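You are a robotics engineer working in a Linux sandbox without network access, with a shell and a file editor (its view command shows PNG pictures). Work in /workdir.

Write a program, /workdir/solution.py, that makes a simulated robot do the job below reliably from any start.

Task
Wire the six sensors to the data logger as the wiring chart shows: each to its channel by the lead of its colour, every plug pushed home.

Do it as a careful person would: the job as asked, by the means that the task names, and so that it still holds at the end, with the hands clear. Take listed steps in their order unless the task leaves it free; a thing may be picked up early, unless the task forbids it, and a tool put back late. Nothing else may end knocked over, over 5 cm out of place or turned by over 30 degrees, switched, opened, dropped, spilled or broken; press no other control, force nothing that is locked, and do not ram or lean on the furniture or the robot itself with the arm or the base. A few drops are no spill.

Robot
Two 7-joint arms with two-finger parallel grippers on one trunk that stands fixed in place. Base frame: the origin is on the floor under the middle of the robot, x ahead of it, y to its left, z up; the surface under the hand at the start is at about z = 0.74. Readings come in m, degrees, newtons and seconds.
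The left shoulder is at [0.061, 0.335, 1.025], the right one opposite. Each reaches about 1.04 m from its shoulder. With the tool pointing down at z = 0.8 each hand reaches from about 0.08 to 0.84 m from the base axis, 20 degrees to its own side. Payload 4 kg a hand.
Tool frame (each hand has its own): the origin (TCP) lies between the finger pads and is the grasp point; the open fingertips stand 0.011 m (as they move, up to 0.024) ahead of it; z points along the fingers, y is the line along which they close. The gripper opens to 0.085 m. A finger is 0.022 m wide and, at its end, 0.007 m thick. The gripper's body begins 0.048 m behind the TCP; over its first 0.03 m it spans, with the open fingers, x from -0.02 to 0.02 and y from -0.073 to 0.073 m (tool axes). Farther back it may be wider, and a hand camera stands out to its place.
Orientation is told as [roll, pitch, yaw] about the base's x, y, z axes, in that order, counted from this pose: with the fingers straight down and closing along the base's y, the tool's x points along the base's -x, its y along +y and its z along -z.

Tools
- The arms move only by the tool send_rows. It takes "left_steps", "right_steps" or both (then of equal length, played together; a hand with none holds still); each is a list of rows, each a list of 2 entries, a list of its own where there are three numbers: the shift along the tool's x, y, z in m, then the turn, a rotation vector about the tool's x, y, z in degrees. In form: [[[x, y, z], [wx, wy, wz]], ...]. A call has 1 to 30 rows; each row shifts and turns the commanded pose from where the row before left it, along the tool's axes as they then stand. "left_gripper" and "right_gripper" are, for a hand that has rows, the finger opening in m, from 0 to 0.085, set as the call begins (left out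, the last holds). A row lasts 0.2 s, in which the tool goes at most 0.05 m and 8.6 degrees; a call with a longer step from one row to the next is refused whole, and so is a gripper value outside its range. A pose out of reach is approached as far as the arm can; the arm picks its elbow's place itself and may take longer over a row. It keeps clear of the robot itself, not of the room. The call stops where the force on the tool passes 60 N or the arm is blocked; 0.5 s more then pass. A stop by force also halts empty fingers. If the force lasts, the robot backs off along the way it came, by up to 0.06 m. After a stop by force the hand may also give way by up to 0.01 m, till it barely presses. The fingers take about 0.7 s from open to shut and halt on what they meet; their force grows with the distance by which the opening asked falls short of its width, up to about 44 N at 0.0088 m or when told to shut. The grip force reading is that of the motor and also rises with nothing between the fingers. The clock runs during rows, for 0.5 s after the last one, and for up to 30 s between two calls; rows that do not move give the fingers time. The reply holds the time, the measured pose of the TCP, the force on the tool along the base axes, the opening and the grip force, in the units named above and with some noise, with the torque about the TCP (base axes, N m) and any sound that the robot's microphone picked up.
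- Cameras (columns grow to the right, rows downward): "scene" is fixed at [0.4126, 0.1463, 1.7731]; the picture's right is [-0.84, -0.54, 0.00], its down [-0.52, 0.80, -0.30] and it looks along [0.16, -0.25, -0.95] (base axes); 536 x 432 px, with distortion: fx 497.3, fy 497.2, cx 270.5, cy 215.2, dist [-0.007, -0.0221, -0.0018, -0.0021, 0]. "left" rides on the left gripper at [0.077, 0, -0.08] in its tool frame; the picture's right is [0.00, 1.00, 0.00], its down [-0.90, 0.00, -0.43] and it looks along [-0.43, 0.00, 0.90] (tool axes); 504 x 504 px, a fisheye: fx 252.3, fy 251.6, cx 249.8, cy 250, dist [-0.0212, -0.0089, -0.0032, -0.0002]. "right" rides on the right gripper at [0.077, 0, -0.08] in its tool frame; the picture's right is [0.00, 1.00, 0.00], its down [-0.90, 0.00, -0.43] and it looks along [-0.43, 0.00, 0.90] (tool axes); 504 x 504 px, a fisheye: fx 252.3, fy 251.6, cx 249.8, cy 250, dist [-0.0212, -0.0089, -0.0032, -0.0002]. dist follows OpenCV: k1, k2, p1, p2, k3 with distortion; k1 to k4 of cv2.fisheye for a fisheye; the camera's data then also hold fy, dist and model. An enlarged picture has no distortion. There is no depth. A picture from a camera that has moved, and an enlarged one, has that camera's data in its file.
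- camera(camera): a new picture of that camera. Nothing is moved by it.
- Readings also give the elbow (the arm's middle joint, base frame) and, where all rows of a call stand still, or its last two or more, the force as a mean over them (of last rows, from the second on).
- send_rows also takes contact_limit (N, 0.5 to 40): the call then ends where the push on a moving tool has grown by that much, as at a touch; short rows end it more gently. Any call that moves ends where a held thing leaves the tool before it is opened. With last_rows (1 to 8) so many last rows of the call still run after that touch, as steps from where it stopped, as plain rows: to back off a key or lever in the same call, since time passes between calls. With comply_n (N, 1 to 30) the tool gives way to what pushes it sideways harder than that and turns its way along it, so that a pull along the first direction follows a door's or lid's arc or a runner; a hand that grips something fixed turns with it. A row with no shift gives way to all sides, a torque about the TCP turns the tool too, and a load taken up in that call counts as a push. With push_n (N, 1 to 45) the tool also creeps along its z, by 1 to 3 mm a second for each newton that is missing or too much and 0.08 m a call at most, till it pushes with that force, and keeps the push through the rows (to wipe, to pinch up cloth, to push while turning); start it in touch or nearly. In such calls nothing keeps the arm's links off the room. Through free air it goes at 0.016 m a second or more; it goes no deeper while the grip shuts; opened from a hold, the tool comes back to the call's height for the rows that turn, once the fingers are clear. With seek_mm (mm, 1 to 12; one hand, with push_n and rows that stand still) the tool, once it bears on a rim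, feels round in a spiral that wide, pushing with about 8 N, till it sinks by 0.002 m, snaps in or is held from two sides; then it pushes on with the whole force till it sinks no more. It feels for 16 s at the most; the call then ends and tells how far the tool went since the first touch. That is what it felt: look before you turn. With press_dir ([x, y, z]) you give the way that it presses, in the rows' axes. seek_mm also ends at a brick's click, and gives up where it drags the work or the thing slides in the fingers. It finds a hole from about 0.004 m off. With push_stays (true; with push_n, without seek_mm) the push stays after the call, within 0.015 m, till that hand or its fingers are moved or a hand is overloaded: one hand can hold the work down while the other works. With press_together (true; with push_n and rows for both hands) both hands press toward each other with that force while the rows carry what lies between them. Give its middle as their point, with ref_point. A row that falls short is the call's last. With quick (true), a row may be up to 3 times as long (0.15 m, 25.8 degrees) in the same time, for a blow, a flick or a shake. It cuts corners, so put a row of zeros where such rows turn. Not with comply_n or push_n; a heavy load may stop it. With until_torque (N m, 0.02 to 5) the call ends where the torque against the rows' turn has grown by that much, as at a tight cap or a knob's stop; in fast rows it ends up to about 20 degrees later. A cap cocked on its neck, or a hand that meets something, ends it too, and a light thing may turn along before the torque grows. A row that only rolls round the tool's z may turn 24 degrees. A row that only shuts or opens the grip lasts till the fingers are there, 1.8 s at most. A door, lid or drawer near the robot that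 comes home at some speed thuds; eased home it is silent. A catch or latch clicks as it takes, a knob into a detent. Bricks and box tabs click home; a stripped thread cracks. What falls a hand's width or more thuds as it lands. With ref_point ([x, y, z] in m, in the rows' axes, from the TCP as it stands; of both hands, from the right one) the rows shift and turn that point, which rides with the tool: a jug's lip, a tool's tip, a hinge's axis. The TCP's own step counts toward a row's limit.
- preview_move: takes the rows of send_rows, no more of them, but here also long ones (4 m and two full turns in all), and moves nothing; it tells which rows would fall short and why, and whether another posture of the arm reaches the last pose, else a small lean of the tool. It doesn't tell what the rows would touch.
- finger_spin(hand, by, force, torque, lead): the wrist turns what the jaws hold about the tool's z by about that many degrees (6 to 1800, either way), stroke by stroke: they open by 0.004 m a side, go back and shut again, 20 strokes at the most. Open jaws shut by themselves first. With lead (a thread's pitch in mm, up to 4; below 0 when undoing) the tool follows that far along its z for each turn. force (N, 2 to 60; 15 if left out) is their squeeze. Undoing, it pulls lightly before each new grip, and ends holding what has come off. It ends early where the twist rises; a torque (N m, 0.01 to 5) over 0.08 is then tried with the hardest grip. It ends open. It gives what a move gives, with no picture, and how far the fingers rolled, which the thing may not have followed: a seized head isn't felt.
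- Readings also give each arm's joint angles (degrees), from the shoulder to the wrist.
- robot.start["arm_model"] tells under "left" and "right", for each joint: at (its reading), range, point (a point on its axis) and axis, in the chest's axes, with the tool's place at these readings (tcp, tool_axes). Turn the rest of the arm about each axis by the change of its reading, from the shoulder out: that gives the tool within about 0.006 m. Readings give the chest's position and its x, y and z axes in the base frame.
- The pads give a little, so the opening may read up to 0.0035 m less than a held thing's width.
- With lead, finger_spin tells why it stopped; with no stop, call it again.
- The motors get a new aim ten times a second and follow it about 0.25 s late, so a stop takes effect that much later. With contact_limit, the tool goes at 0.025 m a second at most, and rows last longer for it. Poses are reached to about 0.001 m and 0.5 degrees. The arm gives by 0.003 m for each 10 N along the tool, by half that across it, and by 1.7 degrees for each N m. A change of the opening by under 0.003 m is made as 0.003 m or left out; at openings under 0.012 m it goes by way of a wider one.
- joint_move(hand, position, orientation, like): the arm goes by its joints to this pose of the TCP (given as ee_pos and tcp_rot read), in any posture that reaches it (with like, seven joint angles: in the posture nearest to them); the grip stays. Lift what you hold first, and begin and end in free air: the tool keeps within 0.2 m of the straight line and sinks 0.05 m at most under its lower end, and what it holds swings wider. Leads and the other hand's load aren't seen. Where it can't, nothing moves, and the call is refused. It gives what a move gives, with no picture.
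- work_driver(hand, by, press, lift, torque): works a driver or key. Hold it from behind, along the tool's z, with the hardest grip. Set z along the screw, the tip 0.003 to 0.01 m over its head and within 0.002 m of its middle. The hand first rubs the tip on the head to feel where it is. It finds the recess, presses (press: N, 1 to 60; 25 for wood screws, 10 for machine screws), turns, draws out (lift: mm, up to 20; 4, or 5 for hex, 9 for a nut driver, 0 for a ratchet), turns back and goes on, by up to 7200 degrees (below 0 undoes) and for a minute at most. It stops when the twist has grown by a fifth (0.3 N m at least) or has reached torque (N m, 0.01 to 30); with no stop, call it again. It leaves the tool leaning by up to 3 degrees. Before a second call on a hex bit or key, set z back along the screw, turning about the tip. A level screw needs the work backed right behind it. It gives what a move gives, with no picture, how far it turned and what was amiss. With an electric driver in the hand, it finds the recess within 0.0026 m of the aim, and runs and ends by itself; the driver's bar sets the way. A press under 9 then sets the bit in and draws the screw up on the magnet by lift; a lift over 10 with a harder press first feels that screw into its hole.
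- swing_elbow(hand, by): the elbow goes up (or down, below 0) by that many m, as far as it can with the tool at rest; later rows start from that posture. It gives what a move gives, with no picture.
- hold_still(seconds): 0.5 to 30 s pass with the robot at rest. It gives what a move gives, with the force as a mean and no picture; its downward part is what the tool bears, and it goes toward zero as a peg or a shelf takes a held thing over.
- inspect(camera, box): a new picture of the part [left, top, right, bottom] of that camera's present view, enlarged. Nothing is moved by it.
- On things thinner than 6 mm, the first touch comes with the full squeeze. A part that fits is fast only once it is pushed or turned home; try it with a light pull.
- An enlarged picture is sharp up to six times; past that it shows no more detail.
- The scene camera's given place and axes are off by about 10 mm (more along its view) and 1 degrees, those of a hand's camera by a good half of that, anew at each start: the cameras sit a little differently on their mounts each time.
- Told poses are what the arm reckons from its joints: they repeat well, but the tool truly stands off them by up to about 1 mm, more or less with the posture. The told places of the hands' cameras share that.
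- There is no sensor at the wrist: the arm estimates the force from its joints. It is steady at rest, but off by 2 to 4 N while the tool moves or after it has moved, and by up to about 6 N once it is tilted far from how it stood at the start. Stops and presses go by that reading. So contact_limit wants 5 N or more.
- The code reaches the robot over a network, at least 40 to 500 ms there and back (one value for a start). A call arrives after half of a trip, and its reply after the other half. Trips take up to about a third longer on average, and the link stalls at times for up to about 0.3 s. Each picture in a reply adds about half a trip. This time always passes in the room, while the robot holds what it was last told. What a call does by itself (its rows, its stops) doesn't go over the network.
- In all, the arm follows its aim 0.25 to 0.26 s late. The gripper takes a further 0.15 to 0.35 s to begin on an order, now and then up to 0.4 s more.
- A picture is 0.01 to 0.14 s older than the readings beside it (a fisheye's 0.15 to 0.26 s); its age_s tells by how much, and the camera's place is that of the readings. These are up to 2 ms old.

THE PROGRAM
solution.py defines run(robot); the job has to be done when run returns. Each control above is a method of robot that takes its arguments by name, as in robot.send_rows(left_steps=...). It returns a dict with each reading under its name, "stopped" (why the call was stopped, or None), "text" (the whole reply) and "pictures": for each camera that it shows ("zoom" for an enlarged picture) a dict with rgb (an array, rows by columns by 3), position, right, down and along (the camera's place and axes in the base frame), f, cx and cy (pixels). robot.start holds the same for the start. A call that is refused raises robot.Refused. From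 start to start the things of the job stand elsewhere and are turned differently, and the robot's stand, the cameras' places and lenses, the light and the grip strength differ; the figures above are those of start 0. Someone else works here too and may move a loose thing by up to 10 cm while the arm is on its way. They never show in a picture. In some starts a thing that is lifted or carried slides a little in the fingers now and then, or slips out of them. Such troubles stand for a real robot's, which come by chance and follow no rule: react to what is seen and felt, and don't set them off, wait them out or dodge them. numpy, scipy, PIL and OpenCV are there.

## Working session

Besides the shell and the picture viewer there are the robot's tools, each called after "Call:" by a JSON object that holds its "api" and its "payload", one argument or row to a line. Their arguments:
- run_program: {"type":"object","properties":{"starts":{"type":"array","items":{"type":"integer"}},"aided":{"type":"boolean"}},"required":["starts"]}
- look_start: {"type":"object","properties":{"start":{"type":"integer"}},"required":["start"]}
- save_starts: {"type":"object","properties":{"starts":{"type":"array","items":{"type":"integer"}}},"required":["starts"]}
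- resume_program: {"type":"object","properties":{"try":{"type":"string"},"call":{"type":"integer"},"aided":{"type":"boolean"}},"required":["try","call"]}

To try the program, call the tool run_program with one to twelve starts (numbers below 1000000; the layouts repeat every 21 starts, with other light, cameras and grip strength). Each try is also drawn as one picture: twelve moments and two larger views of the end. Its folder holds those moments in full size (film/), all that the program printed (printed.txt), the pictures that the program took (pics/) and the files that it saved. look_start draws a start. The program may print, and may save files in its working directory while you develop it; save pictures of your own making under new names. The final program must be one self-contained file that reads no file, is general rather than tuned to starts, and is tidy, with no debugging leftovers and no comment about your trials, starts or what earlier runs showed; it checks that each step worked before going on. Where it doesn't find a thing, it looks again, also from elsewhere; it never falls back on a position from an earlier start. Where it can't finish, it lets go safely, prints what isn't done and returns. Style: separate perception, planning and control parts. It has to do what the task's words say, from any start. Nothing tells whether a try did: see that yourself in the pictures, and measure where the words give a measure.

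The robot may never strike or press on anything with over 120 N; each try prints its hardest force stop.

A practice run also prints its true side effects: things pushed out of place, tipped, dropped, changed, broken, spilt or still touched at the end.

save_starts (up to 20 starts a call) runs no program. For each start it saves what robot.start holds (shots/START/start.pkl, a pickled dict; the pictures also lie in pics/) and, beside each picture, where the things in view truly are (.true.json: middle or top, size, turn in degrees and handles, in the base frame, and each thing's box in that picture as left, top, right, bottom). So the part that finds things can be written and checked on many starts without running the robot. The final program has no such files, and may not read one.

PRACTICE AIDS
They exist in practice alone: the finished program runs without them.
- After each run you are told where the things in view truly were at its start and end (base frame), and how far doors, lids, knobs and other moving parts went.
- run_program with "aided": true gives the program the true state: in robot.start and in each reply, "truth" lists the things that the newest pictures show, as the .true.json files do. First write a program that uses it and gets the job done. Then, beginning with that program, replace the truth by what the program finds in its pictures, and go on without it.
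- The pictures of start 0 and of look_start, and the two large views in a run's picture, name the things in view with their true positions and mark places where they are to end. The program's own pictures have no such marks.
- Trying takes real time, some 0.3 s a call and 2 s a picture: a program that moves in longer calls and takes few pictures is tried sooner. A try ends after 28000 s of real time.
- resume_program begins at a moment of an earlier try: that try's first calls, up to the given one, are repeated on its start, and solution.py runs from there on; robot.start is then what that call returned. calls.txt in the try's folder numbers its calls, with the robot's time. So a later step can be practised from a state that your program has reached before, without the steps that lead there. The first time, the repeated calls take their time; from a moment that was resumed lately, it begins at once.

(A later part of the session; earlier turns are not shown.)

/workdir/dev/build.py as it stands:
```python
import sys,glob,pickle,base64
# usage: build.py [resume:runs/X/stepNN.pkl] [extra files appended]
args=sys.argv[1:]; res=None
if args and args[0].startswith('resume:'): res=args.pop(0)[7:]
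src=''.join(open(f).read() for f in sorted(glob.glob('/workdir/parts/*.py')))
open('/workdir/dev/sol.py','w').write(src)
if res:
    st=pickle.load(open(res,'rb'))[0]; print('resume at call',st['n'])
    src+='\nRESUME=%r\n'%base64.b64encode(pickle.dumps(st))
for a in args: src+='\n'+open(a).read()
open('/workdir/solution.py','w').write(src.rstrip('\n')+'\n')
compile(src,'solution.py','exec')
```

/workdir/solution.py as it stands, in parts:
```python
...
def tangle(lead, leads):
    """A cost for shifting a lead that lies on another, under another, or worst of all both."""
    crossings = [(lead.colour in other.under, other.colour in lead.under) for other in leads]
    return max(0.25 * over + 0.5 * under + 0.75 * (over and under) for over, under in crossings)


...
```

Call:
{"api": "run_program", "payload": {
  "starts": [65,78,63,69,70,77,75,60]
}}

```text
start 65: the program ran to its end; ended at 1379 s after 554 calls; force stops 0; side effects: none; picture: runs/028_start65/film.png
truly, at the start (base frame, m): red lead middle [0.465, 0.047, 0.743]; red plug middle [0.593, 0.07, 0.747], turned -93.0 degrees; red plug middle [0.589, 0.01, 0.747], turned -93.0 degrees; green lead middle [0.371, 0.198, 0.743]; green plug middle [0.5, 0.215, 0.747], turned -96.0 degrees; green plug middle [0.494, 0.155, 0.747], turned -96.0 degrees; yellow lead middle [0.431, -0.266, 0.745]; yellow plug middle [0.536, -0.189, 0.747], turned -69.0 degrees; yellow plug middle [0.559, -0.245, 0.747], turned -68.0 degrees; blue lead middle [0.419, -0.303, 0.746]; blue plug middle [0.547, -0.315, 0.747], turned -102.0 degrees; blue plug middle [0.53, -0.374, 0.747], turned -110.0 degrees; white lead middle [0.466, 0.187, 0.744]; white plug middle [0.592, 0.21, 0.747], turned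 -92.0 degrees; white plug middle [0.59, 0.15, 0.747], turned -92.0 degrees; orange lead middle [0.474, -0.09, 0.743]
truly, at the end (base frame, m): red lead middle [0.549, 0.19, 0.762]; red plug middle [0.637, 0.35, 0.785], turned -90.0 degrees; red plug middle [0.638, 0.031, 0.785], turned -91.0 degrees; green lead middle [0.545, 0.106, 0.761]; green plug middle [0.638, 0.26, 0.785], turned -89.0 degrees; green plug middle [0.638, -0.05, 0.785], turned -90.0 degrees; yellow lead middle [0.515, 0.124, 0.768]; yellow plug middle [0.638, 0.07, 0.785], turned -90.0 degrees; yellow plug middle [0.637, 0.17, 0.786], turned 88.0 degrees; blue lead middle [0.55, -0.132, 0.762]; blue plug middle [0.638, -0.01, 0.785], turned 90.0 degrees; blue plug middle [0.637, -0.23, 0.785], turned 90.0 degrees; white lead middle [0.522, -0.236, 0.767]; white plug middle [0.638, -0.32, 0.785], turned 90.0 degrees; white plug middle [0.638, -0.13, 0.785], turned -90.0 degrees; orange lead middle [0.551, -0.251, 0.771]
All six sensors are wired, with every plug home.

start 78: the program ran to its end; ended at 1335 s after 539 calls; force stops 0; side effects: none; picture: runs/028_start78/film.png
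truly, at the start (base frame, m): red lead middle [0.473, -0.057, 0.743]; red plug middle [0.603, -0.054, 0.747], turned -102.0 degrees; red plug middle [0.591, -0.113, 0.747], turned -102.0 degrees; green lead middle [0.501, 0.116, 0.744]; green plug middle [0.613, 0.19, 0.747], turned -66.0 degrees; green plug middle [0.624, 0.135, 0.747], turned -65.0 degrees; yellow lead middle [0.441, -0.248, 0.743]; yellow plug middle [0.567, -0.279, 0.747], turned -117.0 degrees; yellow plug middle [0.54, -0.332, 0.747], turned -117.0 degrees; blue lead middle [0.475, -0.405, 0.743]; blue plug middle [0.603, -0.429, 0.747], turned -114.0 degrees; blue plug middle [0.578, -0.484, 0.747], turned -114.0 degrees; white lead middle [0.505, 0.052, 0.744]; white plug middle [0.631, 0.084, 0.747], turned -85.0 degrees; white plug middle [0.633, 0.027, 0.747], turned -90.0 degrees; orange lead middle [0.456, -0.145, 0.743]
truly, at the end (base frame, m): red lead middle [0.597, 0.086, 0.77]; red plug middle [0.687, 0.25, 0.786], turned -90.0 degrees; red plug middle [0.688, -0.07, 0.785], turned -90.0 degrees; green lead middle [0.603, 0.009, 0.775]; green plug middle [0.688, -0.15, 0.785], turned -90.0 degrees; green plug middle [0.688, 0.16, 0.785], turned 90.0 degrees; yellow lead middle [0.565, 0.023, 0.764]; yellow plug middle [0.687, -0.03, 0.785], turned -90.0 degrees; yellow plug middle [0.688, 0.07, 0.785], turned 94.0 degrees; blue lead middle [0.595, -0.233, 0.759]; blue plug middle [0.688, -0.33, 0.785], turned -89.0 degrees; blue plug middle [0.687, -0.11, 0.785], turned -90.0 degrees; white lead middle [0.573, -0.328, 0.76]; white plug middle [0.688, -0.42, 0.785], turned -90.0 degrees; white plug middle [0.688, -0.23, 0.785], turned -90.0 degrees; orange lead middle [0.599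, -0.35, 0.762]
All six sensors are wired, with every plug home.

start 63: the program ran to its end; ended at 1467 s after 552 calls; force stops 0; side effects: none; picture: runs/028_start63/film.png
truly, at the start (base frame, m): red lead middle [0.478, -0.126, 0.744]; red plug middle [0.589, -0.053, 0.747], turned -68.0 degrees; red plug middle [0.605, -0.112, 0.747], turned -73.0 degrees; green lead middle [0.493, 0.236, 0.743]; green plug middle [0.623, 0.239, 0.747], turned -102.0 degrees; green plug middle [0.611, 0.181, 0.747], turned -102.0 degrees; yellow lead middle [0.494, -0.316, 0.743]; yellow plug middle [0.623, -0.295, 0.747], turned -94.0 degrees; yellow plug middle [0.618, -0.356, 0.747], turned -94.0 degrees; blue lead middle [0.487, -0.488, 0.743]; blue plug middle [0.583, -0.401, 0.747], turned -61.0 degrees; blue plug middle [0.612, -0.453, 0.747], turned -61.0 degrees; white lead middle [0.417, 0.069, 0.743]; white plug middle [0.547, 0.07, 0.747], turned -103.0 degrees; white plug middle [0.534, 0.011, 0.747], turned -103.0 degrees; orange lead middle [0.495, -0.19, 0.744]
truly, at the end (base frame, m): red lead middle [0.599, 0.091, 0.761]; red plug middle [0.687, 0.25, 0.785], turned -89.0 degrees; red plug middle [0.688, -0.069, 0.785], turned -91.0 degrees; green lead middle [0.594, 0.003, 0.766]; green plug middle [0.688, 0.16, 0.785], turned -90.0 degrees; green plug middle [0.688, -0.149, 0.785], turned -91.0 degrees; yellow lead middle [0.565, 0.017, 0.762]; yellow plug middle [0.688, 0.07, 0.786], turned -90.0 degrees; yellow plug middle [0.688, -0.03, 0.785], turned -90.0 degrees; blue lead middle [0.578, -0.214, 0.765]; blue plug middle [0.688, -0.33, 0.785], turned -90.0 degrees; blue plug middle [0.688, -0.11, 0.785],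 turned 91.0 degrees; white lead middle [0.572, -0.329, 0.766]; white plug middle [0.688, -0.42, 0.785], turned 90.0 degrees; white plug middle [0.688, -0.23, 0.785], turned -90.0 degrees; orange lead middle [0.602, -0.349, 0.768]
All six sensors are wired, with every plug home.

start 69: the program ran to its end; ended at 1322 s after 517 calls; force stops 0; side effects: none; picture: runs/028_start69/film.png
truly, at the start (base frame, m): red lead middle [0.49, 0.005, 0.743]; red plug middle [0.613, 0.047, 0.747], turned -85.0 degrees; red plug middle [0.619, -0.013, 0.747], turned -85.0 degrees; green lead middle [0.488, 0.329, 0.743]; green plug middle [0.617, 0.348, 0.747], turned -95.0 degrees; green plug middle [0.612, 0.289, 0.747], turned -95.0 degrees; yellow lead middle [0.421, -0.129, 0.744]; yellow plug middle [0.544, -0.088, 0.747], turned -84.0 degrees; yellow plug middle [0.55, -0.144, 0.747], turned -90.0 degrees; blue lead middle [0.419, -0.207, 0.743]; blue plug middle [0.548, -0.225, 0.747], turned -105.0 degrees; blue plug middle [0.525, -0.28, 0.747], turned -111.0 degrees; white lead middle [0.469, 0.142, 0.743]; white plug middle [0.577, 0.215, 0.747], turned -69.0 degrees; white plug middle [0.598, 0.159, 0.747], turned -69.0 degrees; orange lead middle [0.526, -0.117, 0.744]
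truly, at the end (base frame, m): red lead middle [0.606, 0.19, 0.777]; red plug middle [0.687, 0.35, 0.786], turned 91.0 degrees; red plug middle [0.688, 0.03, 0.785], turned 90.0 degrees; green lead middle [0.592, 0.106, 0.77]; green plug middle [0.687, 0.26, 0.785], turned -89.0 degrees; green plug middle [0.687, -0.049, 0.786], turned -91.0 degrees; yellow lead middle [0.566, 0.126, 0.761]; yellow plug middle [0.687, 0.07, 0.784], turned -90.0 degrees; yellow plug middle [0.687, 0.17, 0.785], turned 91.0 degrees; blue lead middle [0.607, -0.133, 0.76]; blue plug middle [0.687, -0.23, 0.786], turned -90.0 degrees; blue plug middle [0.688, -0.01, 0.784], turned -90.0 degrees; white lead middle [0.573, -0.229, 0.763]; white plug middle [0.688, -0.32, 0.786], turned 91.0 degrees; white plug middle [0.687, -0.13, 0.785], turned -90.0 degrees; orange lead middle [0.6, -0.253, 0.767]
All six sensors are wired, with every plug home.

start 70: the program ran to its end; ended at 1263 s after 514 calls; force stops 0; side effects: none; picture: runs/028_start70/film.png
truly, at the start (base frame, m): red lead middle [0.384, -0.162, 0.744]; red plug middle [0.466, -0.077, 0.747], turned -65.0 degrees; red plug middle [0.515, -0.113, 0.747], turned -61.0 degrees; green lead middle [0.306, 0.117, 0.742]; green plug middle [0.435, 0.131, 0.747], turned -97.0 degrees; green plug middle [0.428, 0.071, 0.747], turned -97.0 degrees; yellow lead middle [0.306, -0.209, 0.742]; yellow plug middle [0.432, -0.21, 0.747], turned -99.0 degrees; yellow plug middle [0.428, -0.258, 0.747], turned -100.0 degrees; blue lead middle [0.368, -0.427, 0.743]; blue plug middle [0.498, -0.437, 0.747], turned -108.0 degrees; blue plug middle [0.479, -0.495, 0.747], turned -108.0 degrees; white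 lead middle [0.411, -0.01, 0.743]; white plug middle [0.521, 0.059, 0.747], turned -71.0 degrees; white plug middle [0.54, 0.002, 0.747], turned -71.0 degrees; orange lead middle [0.407, -0.202, 0.745]
truly, at the end (base frame, m): red lead middle [0.499, 0.091, 0.764]; red plug middle [0.587, -0.069, 0.785], turned 89.0 degrees; red plug middle [0.588, 0.25, 0.785], turned 91.0 degrees; green lead middle [0.495, 0.004, 0.761]; green plug middle [0.588, 0.16, 0.785], turned -90.0 degrees; green plug middle [0.588, -0.149, 0.785], turned -91.0 degrees; yellow lead middle [0.533, 0.056, 0.766]; yellow plug middle [0.587, -0.03, 0.785], turned -90.0 degrees; yellow plug middle [0.588, 0.07, 0.785], turned -90.0 degrees; blue lead middle [0.479, -0.224, 0.761]; blue plug middle [0.588, -0.33, 0.785], turned 90.0 degrees; blue plug middle [0.588, -0.11, 0.785], turned -90.0 degrees; white lead middle [0.472, -0.329, 0.766]; white plug middle [0.587, -0.42, 0.785], turned 90.0 degrees; white plug middle [0.588, -0.23, 0.785], turned -90.0 degrees; orange lead middle [0.5, -0.35, 0.761]
All six sensors are wired, with every plug home.

start 77: the program ran to its end; ended at 1499 s after 564 calls; force stops 0; side effects: none; picture: runs/028_start77/film.png
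truly, at the start (base frame, m): red lead middle [0.387, -0.067, 0.744]; red plug middle [0.51, -0.026, 0.747], turned -82.0 degrees; red plug middle [0.515, -0.084, 0.747], turned -85.0 degrees; green lead middle [0.286, 0.119, 0.741]; green plug middle [0.406, 0.17, 0.747], turned -81.0 degrees; green plug middle [0.416, 0.111, 0.747], turned -81.0 degrees; yellow lead middle [0.352, -0.313, 0.743]; yellow plug middle [0.479, -0.286, 0.747], turned -91.0 degrees; yellow plug middle [0.477, -0.347, 0.747], turned -91.0 degrees; blue lead middle [0.421, -0.45, 0.743]; blue plug middle [0.55, -0.462, 0.747], turned -109.0 degrees; blue plug middle [0.53, -0.519, 0.747], turned -109.0 degrees; white lead middle [0.417, 0.091, 0.743]; white plug middle [0.542, 0.137, 0.747], turned -110.0 degrees; white plug middle [0.522, 0.081, 0.747], turned -110.0 degrees; orange lead middle [0.433, -0.096, 0.744]
truly, at the end (base frame, m): red lead middle [0.502, 0.089, 0.762]; red plug middle [0.588, -0.07, 0.785], turned -90.0 degrees; red plug middle [0.587, 0.25, 0.785], turned 91.0 degrees; green lead middle [0.493, 0.005, 0.77]; green plug middle [0.587, 0.16, 0.785], turned -89.0 degrees; green plug middle [0.587, -0.15, 0.786], turned -90.0 degrees; yellow lead middle [0.465, 0.021, 0.761]; yellow plug middle [0.588, 0.07, 0.785], turned -90.0 degrees; yellow plug middle [0.587, -0.03, 0.786], turned -91.0 degrees; blue lead middle [0.475, -0.22, 0.76]; blue plug middle [0.587, -0.11, 0.785], turned -89.0 degrees; blue plug middle [0.588, -0.33, 0.785], turned -90.0 degrees; white lead middle [0.479, -0.347, 0.761]; white plug middle [0.588, -0.23, 0.785], turned -90.0 degrees; white plug middle [0.588, -0.419, 0.785], turned -91.0 degrees; orange lead middle [0.5,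 -0.352, 0.771]
All six sensors are wired, with every plug home.

start 75: the program ran to its end; ended at 1327 s after 515 calls; force stops 0; side effects: none; picture: runs/028_start75/film.png
truly, at the start (base frame, m): red lead middle [0.396, -0.057, 0.744]; red plug middle [0.498, 0.012, 0.747], turned -70.0 degrees; red plug middle [0.53, -0.035, 0.747], turned -71.0 degrees; green lead middle [0.387, 0.268, 0.743]; green plug middle [0.517, 0.252, 0.747], turned -110.0 degrees; green plug middle [0.496, 0.196, 0.747], turned -110.0 degrees; yellow lead middle [0.414, -0.22, 0.743]; yellow plug middle [0.541, -0.248, 0.747], turned -116.0 degrees; yellow plug middle [0.515, -0.302, 0.747], turned -116.0 degrees; blue lead middle [0.315, -0.437, 0.743]; blue plug middle [0.415, -0.355, 0.747], turned -64.0 degrees; blue plug middle [0.441, -0.408, 0.747], turned -64.0 degrees; white lead middle [0.402, 0.123, 0.743]; white plug middle [0.529, 0.151, 0.747], turned -91.0 degrees; white plug middle [0.528, 0.091, 0.747], turned -91.0 degrees; orange lead middle [0.374, -0.107, 0.744]
truly, at the end (base frame, m): red lead middle [0.499, 0.14, 0.762]; red plug middle [0.588, 0.3, 0.785], turned -90.0 degrees; red plug middle [0.588, -0.019, 0.785], turned -91.0 degrees; green lead middle [0.497, 0.056, 0.774]; green plug middle [0.587, -0.099, 0.785], turned 90.0 degrees; green plug middle [0.588, 0.21, 0.785], turned -89.0 degrees; yellow lead middle [0.465, 0.076, 0.764]; yellow plug middle [0.587, 0.02, 0.785], turned -90.0 degrees; yellow plug middle [0.588, 0.12, 0.785], turned 89.0 degrees; blue lead middle [0.486, -0.175, 0.766]; blue plug middle [0.588, -0.28, 0.785], turned -90.0 degrees; blue plug middle [0.588, -0.06, 0.786], turned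 -90.0 degrees; white lead middle [0.471, -0.276, 0.761]; white plug middle [0.588, -0.18, 0.785], turned -90.0 degrees; white plug middle [0.588, -0.37, 0.785], turned -90.0 degrees; orange lead middle [0.499, -0.299, 0.765]
All six sensors are wired, with every plug home.

start 60: the program ran to its end; ended at 1369 s after 557 calls; force stops 0; side effects: none; picture: runs/028_start60/film.png
truly, at the start (base frame, m): red lead middle [0.514, 0.09, 0.748]; red plug middle [0.633, 0.055, 0.747], turned -115.0 degrees; red plug middle [0.608, 0.0, 0.747], turned -115.0 degrees; green lead middle [0.488, 0.266, 0.743]; green plug middle [0.617, 0.284, 0.747], turned -95.0 degrees; green plug middle [0.612, 0.224, 0.747], turned -95.0 degrees; yellow lead middle [0.451, -0.201, 0.743]; yellow plug middle [0.577, -0.169, 0.747], turned -89.0 degrees; yellow plug middle [0.578, -0.23, 0.747], turned -89.0 degrees; blue lead middle [0.459, -0.396, 0.743]; blue plug middle [0.573, -0.335, 0.747], turned -75.0 degrees; blue plug middle [0.589, -0.393, 0.747], turned -75.0 degrees; white lead middle [0.422, 0.087, 0.743]; white plug middle [0.536, 0.15, 0.747], turned -75.0 degrees; white plug middle [0.552, 0.092, 0.747], turned -75.0 degrees; orange lead middle [0.523, -0.045, 0.743]
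truly, at the end (base frame, m): red lead middle [0.599, 0.192, 0.763]; red plug middle [0.688, 0.35, 0.786], turned -90.0 degrees; red plug middle [0.688, 0.03, 0.785], turned -91.0 degrees; green lead middle [0.603, 0.109, 0.773]; green plug middle [0.688, -0.05, 0.785], turned -91.0 degrees; green plug middle [0.688, 0.26, 0.785], turned -90.0 degrees; yellow lead middle [0.565, 0.124, 0.767]; yellow plug middle [0.687, 0.07, 0.785], turned -90.0 degrees; yellow plug middle [0.688, 0.17, 0.785], turned 90.0 degrees; blue lead middle [0.595, -0.134, 0.768]; blue plug middle [0.688, -0.23, 0.786], turned -90.0 degrees; blue plug middle [0.688, -0.01, 0.785], turned -90.0 degrees; white lead middle [0.607, -0.242, 0.758]; white plug middle [0.688, -0.32, 0.785], turned -90.0 degrees; white plug middle [0.688, -0.13, 0.785], turned -90.0 degrees; orange lead middle [0.6, -0.25, 0.779]
All six sensors are wired, with every plug home.
```

```bash
cd /workdir
for r in runs/028_*; do b=$(basename $r); python dev/brief.py $b > tmp/brief.txt; echo "$b steps $(grep -cE '^[0-9]+ ' tmp/brief.txt) parks $(grep -c '>park' tmp/brief.txt) pinches $(grep -cE ' b[0-9]{2} ' tmp/brief.txt) | $(tail -1 tmp/brief.txt | cut -d' ' -f2-14)"; grep -E 'FAIL|NOT-IN|THUD|POP|LEFT|gone|nosnap|PRESS|None|Error' tmp/brief.txt | cut -c1-140; done; grep -h 'joint_move' runs/02[678]*/log.txt | wc -l; grep -hE '^ *[0-9]+ +[0-9]+ +>' runs/02[678]*/log.txt | python -c "
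import sys,re,numpy as np
F=[np.linalg.norm([float(x) for x in re.search(r\"', \[(.*?)\]\",l)[1].split(',')]) for l in sys.stdin]
print('largest logged forces',np.sort(F)[-5:].round(1))"
python dev/build.py && wc -l solution.py && python -m pyflakes solution.py 2>&1 | head; grep -nE 'open\(|pickle|print\(|truth|TODO|debug|start [0-9]|trial run|import ' solution.py; awk 'length>120' solution.py | wc -l; grep -n -A3 -B3 '^$' solution.py | awk -F'[-:]' '{print}' >/dev/null; python - <<'EOF'
import re
s=open('/workdir/solution.py').read()
print('triple blanks at lines',[s[:m.start()].count('\n')+1 for m in re.finditer(r'\n{4,}',s)])
for m in re.finditer(r'\n+# =====+\n# (.*)\n# =====+\n+',s): print(len(m[0])-len(m[0].lstrip('\n')),len(m[0])-len(m[0].rstrip('\n')),m[1])
EOF
```

```text
028_start60 steps 19 parks 6 pinches 0 | RGYYRBGOWBWO -1.8 -1.0 -1.4 -0.4 -0.4 -1.2 -1.2 -1.2 -0.4 -1.6 -1.4 -1.0
028_start63 steps 19 parks 6 pinches 0 | RGYYRBGOWBWO -0.8 -1.0 -1.4 -0.6 -1.4 -0.8 -1.0 -0.6 -0.8 -0.6 -1.4 -0.6
028_start65 steps 19 parks 6 pinches 0 | RGYYRBGOWBWO -1.2 -0.6 -1.2 -0.0 -0.4 -1.0 -1.4 -0.8 -1.0 -0.8 -2.8 -1.0
028_start69 steps 17 parks 4 pinches 0 | RGYYRBGOWBWO -2.4 -0.2 -0.0 0.2 -0.6 -0.6 -1.8 -0.4 -0.4 -1.6 -1.6 -1.0
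028_start70 steps 17 parks 4 pinches 0 | RGYYRBGOWBWO -1.0 -0.6 -0.6 -0.0 -1.4 -0.8 -1.2 -1.8 -1.4 -1.4 -0.2 -0.8
028_start75 steps 17 parks 4 pinches 0 | RGYYRBGOWBWO -0.6 -0.6 -1.2 0.4 -1.2 -1.4 -0.4 0.4 -0.8 -1.4 -1.0 -0.6
028_start77 steps 19 parks 4 pinches 2 | RGYYRBGOWBWO -0.8 -0.4 -1.0 -1.6 -1.2 -0.4 -1.8 -1.4 -0.6 -0.8 -0.6 -0.2
11 R.YYR...W.W. O(537,-146 h-61 s.88)>s {O<y} r b2 ok NOT-IN lay(511 -355 y-35) 
028_start78 steps 18 parks 5 pinches 0 | RGYYRBGOWBWO -2.2 -1.0 -0.6 -0.6 -1.2 -0.2 -1.0 -1.8 -1.6 -1.0 -1.4 -1.4
8
largest logged forces [34.9 40.4 42.5 43.9 45.9]
1827 solution.py
python3.13: No module named pyflakes
12:import itertools
13:from collections import Counter
14:from dataclasses import dataclass, replace
16:import cv2
17:import numpy as np
18:from scipy import ndimage
19:from scipy.optimize import least_squares, linear_sum_assignment
20:from scipy.spatial.transform import Rotation
1827:    print("Not done: " + "; ".join(left_to_do) if left_to_do else "All six sensors are wired, with every plug home.")
0
triple blanks at lines []
3 2 Geometry
3 2 Perception: sockets and camera calibration
3 2 Perception: colours and the wiring chart
3 2 Perception: leads on the table
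3 2 Perception: a plug seen from close by
3 2 Planning: poses and paths
3 1 Planning: which plug next
3 2 Planning: how to take a plug, and where to lay it
2 2 Control
3 2 The job
```

```bash
cd /workdir && cat parts/10_sockets.py parts/20_chart.py
```

```text
# =============================================================================
# Perception: sockets and camera calibration
# =============================================================================

@dataclass(eq=False)
class Socket:
    kind: str
    position: np.ndarray
    colour: str = ""
    filled: bool = False


@dataclass
class Row:
    """The sockets from left to right, and the common plane of their faces."""
    sockets: list
    centre: np.ndarray
    heading: float
    table_depth: float = 0.0

    @property
    def inward(self):
        return direction(self.heading)

    @property
    def leftward(self):
        return direction(self.heading + 90.0)

    @property
    def table_z(self):
        return self.centre[2] - SOCKET_HEIGHT

    def of_kind(self, kind):
        return [s for s in self.sockets if s.kind == kind]

    def of_colour(self, colour):
        return [s for s in self.sockets if s.colour == colour]

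    def seat(self, socket, along=0.0):
        """A point on the axis of a plug that is home in the socket."""
        return socket.position + (along - COLLAR_FRONT) * self.inward

    def point(self, out, left, height=0.0):
        """The point so far in front of the faces, left of the logger's middle and above the table."""
        return self.centre - out * self.inward + left * self.leftward + (height - SOCKET_HEIGHT) * UP

    def out(self, points):
        return (self.centre - points) @ self.inward

    def left(self, points):
        return (points - self.centre) @ self.leftward


def grey_of(view, sigma=0.7):
    return blur(view.rgb.astype(np.float32).mean(axis=2), sigma)


def ring_template(kind):
    """Sample offsets on a socket's face, and the brightness expected at them."""
    outer = RING_RADIUS[kind]
    levels = (0.0, 1.0, 0.0) if kind == "sensor" else (0.0, 0.3, 1.0)
    circles = [(0.001, 6, levels[0]), ((HOLE_RADIUS + outer) / 2, 12, levels[1]),
               (outer - 0.0015, 12, levels[1]), (outer + 0.002, 12, levels[2]), (outer + 0.005, 12, levels[2])]
    offsets, values = [], []
    for radius, count, level in circles:
        for angle in np.arange(count) * 2 * np.pi / count:
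            under_digit = kind == "channel" and radius > outer and np.sin(angle) > 0.7
            if not under_digit:
                offsets.append([0.0, radius * np.cos(angle), radius * np.sin(angle)])
                values.append(level)
    return np.array(offsets), unit(np.array(values) - np.mean(values))


def find_rings(view, x_range, y_range):
    """Socket rings that stand in one line across the picture, as (kind, position) pairs."""
    step = 0.001
    points = grid(UP * (TABLE_Z + SOCKET_HEIGHT), np.eye(3)[0], np.arange(*x_range, step),
                  np.eye(3)[1], np.arange(*y_range, step))
    grey, seen = grey_of(view), view.covers(points, margin=8)
    found = []
    for kind in RING_RADIUS:
        offsets, expected = ring_template(kind)
        values = np.stack([view.sample(points + offset, grey) for offset in offsets], axis=-1)
        values -= values.mean(axis=-1, keepdims=True)
        score = seen * (values @ expected) / np.sqrt((values ** 2).sum(axis=-1) + 4.0 * len(expected))
        peaks = (score == ndimage.maximum_filter(score, 21)) & (score > 0.72)
        found += [(score[i, j], kind, points[i, j]) for i, j in zip(*np.nonzero(peaks))]
    best, best_support = [], 0.0
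    for (_, _, a), (_, _, b) in itertools.combinations(found, 2):
        if abs(b[0] - a[0]) < 0.1 * abs(b[1] - a[1]):
            normal = np.cross(unit(b - a), UP)
            line = [ring for ring in found if abs((ring[2] - a) @ normal) < 0.004]
            support = sum(ring[0] - 0.65 for ring in line)
            if support > best_support:
                best, best_support = line, support
    return [(kind, position) for _, kind, position in best]


def middle_of_sensors(rings):
    """The rough middle of the row, or None unless the rings take in all six sensors."""
    x, y, z = np.array([position for kind, position in rings if kind == "sensor"]).reshape(-1, 3).T
    if (np.diff(np.sort(y)) > 0.04).sum() != len(COLOURS) - 1:
        return None
    return np.array([np.median(x), (y.min() + y.max()) / 2, z[0]])


def fit_circle(view, centre, inward, radius, sign, reach, skip_top=False):
    """Fit a circular edge on a face (brighter outside for sign 1). Returns its centre, radius and support."""
    angles = np.arange(60) * 2 * np.pi / 60
    if skip_top:
        angles = angles[np.sin(angles) < 0.75]
    spokes = np.outer(np.cos(angles), np.cross(UP, inward)) + np.outer(np.sin(angles), UP)
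    grey, count = grey_of(view), len(angles)
    design = np.column_stack([np.cos(angles), np.sin(angles), np.ones(count)])
    for span in (reach, reach / 2, reach / 2):
        offsets = np.linspace(-span, span, 61)
        profiles = view.sample(centre + spokes[:, None] * (radius + offsets)[None, :, None], grey)
        slopes = sign * ndimage.gaussian_filter1d(profiles, 0.0002 / (offsets[1] - offsets[0]), axis=1, order=1)
        peak = slopes.argmax(axis=1)
        strength = slopes[np.arange(count), peak]
        usable = (peak > 0) & (peak < 60) & (strength > 0.25 * np.percentile(strength, 60))
        if usable.sum() < count // 4:
            return centre, radius, 0.0
        fit = least_squares(lambda v: (design @ v - offsets[peak] * 1000)[usable],
                            np.zeros(3), loss="soft_l1", f_scale=0.1)
        fit = least_squares(lambda v: (design @ v - offsets[peak] * 1000)[usable], fit.x, loss="cauchy", f_scale=0.1)
        centre = centre + (fit.x[0] * np.cross(UP, inward) + fit.x[1] * UP) / 1000
        radius += fit.x[2] / 1000
    return centre, radius, float((np.abs(fit.fun) < 0.3).sum() / count)


def fit_ring(view, kind, centre, inward, reach=0.0025):
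    return fit_circle(view, centre, inward, RING_RADIUS[kind], -1.0 if kind == "sensor" else 1.0, reach,
                      skip_top=kind == "channel")


@dataclass
class Sighting:
    """One ring in one picture."""
    hand: str
    picture: dict
    kind: str
    pixel: np.ndarray
    position: np.ndarray


def sight_rings(hand, view, x_range, y_range):
    sightings = []
    for kind, position in find_rings(view, x_range, y_range):
        centre, radius, support = fit_ring(view, kind, position, direction(0.0))
        if support > 0.6 and abs(radius / RING_RADIUS[kind] - 1) < 0.2:
            sightings.append(Sighting(hand, view.picture, kind, view.project(centre), centre))
    return sightings


def group_sightings(sightings, gap):
    """The sightings of each socket, from left to right. Rings seen only once are left out."""
    groups = []
    for sighting in sorted(sightings, key=lambda s: -s.position[1]):
        if groups and groups[-1][-1].position[1] - sighting.position[1] < gap:
            groups[-1].append(sighting)
        else:
            groups.append([sighting])
    return [group for group in groups if len(group) > 1]


def adjust_row(groups):
    """Solve for the row of sockets and both cameras' mount errors. Returns the row, those errors and the misfit."""
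    seen = [(i, sighting) for i, group in enumerate(groups) for sighting in group]
    rough = np.array([np.mean([s.position for s in group], axis=0) for group in groups])

    def unpack(v):
        errors = dict(zip(HANDS, v[:12].reshape(2, 6)))
        x, slope, z = v[12:15]
        return errors, np.column_stack([x + slope * v[15:], v[15:], np.full(len(groups), z)])

    def misfit(v):
        errors, places = unpack(v)
        out = []
        for i, sighting in seen:
            view = View(sighting.picture, errors[sighting.hand])
            metres_per_pixel = np.linalg.norm(places[i] - view.position) / view.focal[0]
            out.append((view.project(places[i]) - sighting.pixel) * metres_per_pixel / 0.0005)
        priors = [v[:12] / np.tile([0.005] * 3 + [0.01] * 3, 2), [(v[14] - TABLE_Z - SOCKET_HEIGHT) / 0.0005]]
        return np.concatenate(out + priors)

    start = np.concatenate([np.zeros(12), [rough[:, 0].mean(), 0.0, TABLE_Z + SOCKET_HEIGHT], rough[:, 1]])
    fit = least_squares(misfit, start, x_scale=0.001, loss="soft_l1")
    errors, places = unpack(fit.x)
    kinds = [max(RING_RADIUS, key=[s.kind for s in group].count) for group in groups]
    sockets = [Socket(kind, place) for kind, place in zip(kinds, places)]
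    channels = [s.position for s in sockets if s.kind == "channel"]
    row = Row(sockets, np.mean(channels or places, axis=0), -float(np.degrees(np.arctan(fit.x[13]))))
    return row, errors, 0.0005 * float(np.sqrt(np.mean(fit.fun[:2 * len(seen)] ** 2)))


def solve_row(sightings):
    """The row and the mount errors, or None if the sightings don't give six sensors and six channels.

    The sensors stand far apart, so they are matched first; that corrects the cameras for the channels.
    """
    groups = group_sightings([s for s in sightings if s.kind == "sensor"], gap=0.035)
    if len(groups) < len(COLOURS):
        return None
    row, errors, _ = adjust_row(groups)
    corrected = [replace(s, position=View(s.picture, errors[s.hand]).on_plane(s.pixel, row.centre, row.inward))
                 for s in sightings]
    in_line = [s for s in corrected if abs(s.position[2] - row.centre[2]) < 0.004]
    row, errors, misfit = adjust_row(group_sightings(in_line, gap=0.012))
    complete = all(len(row.of_kind(kind)) == len(COLOURS) for kind in RING_RADIUS)
    return (row, errors) if complete and misfit < 0.001 else None


# =============================================================================
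# Perception: colours and the wiring chart
# =============================================================================

HUE = {"red": 0.0, "orange": 19.0, "yellow": 46.0, "green": 130.0, "blue": -139.0}
CHROMA = {"red": 0.68, "orange": 0.78, "yellow": 0.92, "green": 0.44, "blue": 0.65}


def colour_shares(relative):
    """How far each pixel is of each saturated colour (0 to about 1), from colours relative to a neutral ground."""
    red, green, blue = np.moveaxis(relative, -1, 0)
    a, b = red - (green + blue) / 2, 0.866 * (green - blue)
    hue, chroma = np.degrees(np.arctan2(b, a)), np.hypot(a, b)
    distances = np.stack([np.abs(wrap(hue - h)) for h in HUE.values()])
    nearest, close = distances.argmin(axis=0), distances.min(axis=0) < 35
    return {colour: chroma / CHROMA[colour] * (close & (nearest == i)) for i, colour in enumerate(HUE)}


def label_pictures(row, socket, views):
    """A sensor's name label, once from each view that takes in all of it."""
    points = grid(socket.position, UP, np.arange(0.034, 0.019, -0.0004),
                  row.leftward, np.arange(0.026, -0.026, -0.0004))
    return [view.sample(points).mean(axis=2) for view in views if view.covers(points).all()]


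def name_likeness(label, cell):
    """How well a label's lettering matches that in a box of the chart, at its best size and place."""
    cell, best = blur(cell, 1.0), 0.0
    for width, stretch in itertools.product(np.arange(0.74, 0.88, 0.015) * cell.shape[1], (0.92, 1.06)):
        size = (int(width), int(width * stretch * label.shape[0] / label.shape[1]))
        if size[1] <= cell.shape[0]:
            pattern = blur(cv2.resize(label, size, interpolation=cv2.INTER_AREA), 1.0)
            best = max(best, cv2.matchTemplate(cell, pattern, cv2.TM_CCOEFF_NORMED).max())
    return best


def chart_points(row, step=0.001):
    """A grid over the leaning board behind the logger, upright as one reads it."""
    upward = unit(0.5 * row.inward + 0.866 * UP)
    return grid(row.point(-0.24, 0.0, 0.17), upward, np.arange(0.13, -0.16, -step),
                row.leftward, np.arange(0.32, -0.32, -step))


def find_chart_boxes(masks):
    """Each colour's box as (column, row, width, height): the patches that stand best in one line."""
    options = []
    for mask in masks.values():
        solid = cv2.morphologyEx(mask.astype(np.uint8), cv2.MORPH_OPEN, np.ones((9, 9)))
        solid = cv2.morphologyEx(np.pad(solid, 30), cv2.MORPH_CLOSE, np.ones((1, 25)))[30:-30, 30:-30]
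        stats = cv2.connectedComponentsWithStats(solid)[2][1:]
        options.append([(x + (w - 1) / 2, y + (h - 1) / 2, w, h) for x, y, w, h, _ in stats
                        if 35 < w < 90 and 2 * h < w][:6])

    def untidiness(boxes):
        x, y, width, height = np.array(boxes).T
        return np.std(y - np.polyval(np.polyfit(x, y, 1), x)) + np.std(width) + np.std(height)

    best = min(itertools.product(*options), key=untidiness, default=None)
    return None if best is None or untidiness(best) > 8 else dict(zip(masks, np.array(best)))


def slot_options(columns):
    """The ways to see five places as a line of six, each as (misfit, slots, middle, pitch). White has the gap."""
    order = sorted(columns, key=columns.get)
    options = []
    for gap in range(len(COLOURS)):
        slots = {colour: i + (i >= gap) for i, colour in enumerate(order)}
        numbers, places = np.array(list(slots.values())) - 2.5, np.array([columns[c] for c in order])
        pitch, middle = np.polyfit(numbers, places, 1)
        options.append((np.abs(places - middle - pitch * numbers).max() / pitch, dict(slots, white=gap), middle, pitch))
    return options


def read_chart(view, row):
    """For each colour, a picture of the name in its box and its channel (from 0). None if the chart isn't clear."""
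    image = view.sample(chart_points(row))
    ground = np.median(image[60:200, 220:420].reshape(-1, 3), axis=0)
    masks = {colour: share > 0.55 for colour, share in colour_shares(image / ground).items()}
    boxes = find_chart_boxes(masks)
    if boxes is None:
        return None
    x, y, width, height = np.array(list(boxes.values())).T
    line, width, height = np.polyfit(x, y, 1), np.median(width), np.median(height)
    ends = {}
    for colour, mask in masks.items():
        rows, columns = np.nonzero(cv2.morphologyEx(mask.astype(np.uint8), cv2.MORPH_OPEN, np.ones((3, 3))))
        depth = rows - np.polyval(line, columns)
        traced = (columns > x.min()) & (columns < x.max()) & (depth > height) & (depth < 3 * width)
        if not traced.any():
            return None
        ends[colour] = columns[traced & (depth > depth[traced].max() - 5)].mean()

    def misfit(pair):
        (box_misfit, _, box_middle, _), (end_misfit, _, end_middle, end_pitch) = pair
        return box_misfit + end_misfit + 0.5 * abs(box_middle - end_middle) / end_pitch

    best = min(itertools.product(slot_options({c: box[0] for c, box in boxes.items()}), slot_options(ends)), key=misfit)
    if misfit(best) > 0.4:
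        return None
    (_, places, middle, pitch), (_, channels, _, _) = best
    across, down = np.meshgrid(np.arange(-0.65, 0.65, 0.009) * width, np.arange(-0.6, -0.1, 0.009) * width)
    points, chart = chart_points(row).astype(np.float32), {}
    for colour in COLOURS:
        columns = boxes.get(colour, [middle + pitch * (places[colour] - 2.5)])[0] + across
        cell = sample(points, np.stack([columns - line[0] * down, np.polyval(line, columns) + down], axis=-1))
        chart[colour] = (view.sample(cell).mean(axis=2), channels[colour])
    return chart


def assign_colours(row, chart, views):
    """Give every socket the colour that the chart asks for. Returns False if the names don't match."""
    sensors, channels = row.of_kind("sensor"), row.of_kind("channel")
    likeness = np.zeros((len(sensors), len(COLOURS)))
    for i, sensor in enumerate(sensors):
        for label in label_pictures(row, sensor, views):
            likeness[i] = np.maximum(likeness[i], [name_likeness(label, chart[colour][0]) for colour in COLOURS])
    pairs = linear_sum_assignment(-likeness)
    if np.sort(likeness[pairs])[1] < 0.75:
        return False
    for i, j in zip(*pairs):
        sensors[i].colour = channels[chart[COLOURS[j]][1]].colour = COLOURS[j]
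    return True
```

```bash
cd /workdir && head -5 parts/50_control.py && tail -3 parts/40_planning.py && cat dev/build.py && grep -n -B4 -A3 '^# Control\|^# Planning\|^# Perception\|^# The job' solution.py | head -80
```

```text
# =============================================================================
# Control
# =============================================================================

                    yield Move(hand, grasp, waypoints, cost, wires=True)
        landings = (landing(row, reach, table, errand, hand, grasp, errand.plug.position) for hand in hands)
        yield from sorted(filter(None, landings), key=lambda move: move.cost)
import sys,glob,pickle,base64
# usage: build.py [resume:runs/X/stepNN.pkl] [extra files appended]
args=sys.argv[1:]; res=None
if args and args[0].startswith('resume:'): res=args.pop(0)[7:]
src=''.join(open(f).read() for f in sorted(glob.glob('/workdir/parts/*.py')))
open('/workdir/dev/sol.py','w').write(src)
if res:
    st=pickle.load(open(res,'rb'))[0]; print('resume at call',st['n'])
    src+='\nRESUME=%r\n'%base64.b64encode(pickle.dumps(st))
for a in args: src+='\n'+open(a).read()
open('/workdir/solution.py','w').write(src.rstrip('\n')+'\n')
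compile(src,'solution.py','exec')
185-    return cv2.GaussianBlur(image, (0, 0), sigma)
186-
187-
188-# =============================================================================
189:# Perception: sockets and camera calibration
190-# =============================================================================
191-
192-@dataclass(eq=False)
--
398-    return (row, errors) if complete and misfit < 0.001 else None
399-
400-
401-# =============================================================================
402:# Perception: colours and the wiring chart
403-# =============================================================================
404-
405-HUE = {"red": 0.0, "orange": 19.0, "yellow": 46.0, "green": 130.0, "blue": -139.0}
--
522-    return True
523-
524-
525-# =============================================================================
526:# Perception: leads on the table
527-# =============================================================================
528-
529-SURE_PLUG = 0.7
--
759-        return direction(heading + 90.0) * float(own.sum(axis=0) @ across / own.sum())
760-
761-
762-# =============================================================================
763:# Perception: a plug seen from close by
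764-# =============================================================================
765-
766-@dataclass
--
861-    return -float(trials[scores.argmax(), 0]), float(scores.max())
862-
863-
864-# =============================================================================
865:# Planning: poses and paths
866-# =============================================================================
867-
868-PLUG_PITCH = -12.0
--
1035-            yield pose
1036-
1037-
1038-# =============================================================================
1039:# Planning: which plug next
1040-# =============================================================================
1041-# A wired lead hangs in an arc before its sockets. A loose lead that got under such an arc would snag on it,
1042-# so plugs that lie in an arc's way are first laid out of it, and the leads are ordered to need little of that.
--
1153-    return min(possible_errands(row, reach, table, leads), key=lambda option: option[0] + penalty(option[1]))[1]
1154-
1155-
1156-# =============================================================================
1157:# Planning: how to take a plug, and where to lay it
1158-# =============================================================================
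1159-
1160-@dataclass
--
1327-        landings = (landing(row, reach, table, errand, hand, grasp, errand.plug.position) for hand in hands)
1328-        yield from sorted(filter(None, landings), key=lambda move: move.cost)
1329-
1330-# =============================================================================
1331:# Control
1332-# =============================================================================
1333-
1334-MAX_ROWS = 30
--
1488-        return View(self.robot.inspect(camera=hand, box=box)["pictures"]["zoom"], self.mount_error[hand])
1489-
1490-
1491-# =============================================================================
1492:# The job
1493-# =============================================================================
1494-
1495-# Looks at the row, for the left hand: (metres left of the logger's middle, distance, yaw, pitch).
```

```bash
cd /workdir && echo "" >> parts/40_planning.py && python dev/build.py && sed -n 1325,1336p solution.py && wc -l solution.py && md5sum solution.py && cp solution.py tmp/solution_final_candidate.py && python -m pyflakes solution.py 2>/dev/null; grep -n "open(\|pickle\|truth" solution.py
```

```text
                if hand in hands:
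                    yield Move(hand, grasp, waypoints, cost, wires=True)
        landings = (landing(row, reach, table, errand, hand, grasp, errand.plug.position) for hand in hands)
        yield from sorted(filter(None, landings), key=lambda move: move.cost)


# =============================================================================
# Control
# =============================================================================

MAX_ROWS = 30
WIDE_OPEN = 0.085
1828 solution.py
fc08a12bac5063e611942f6c6546fc64  solution.py
```

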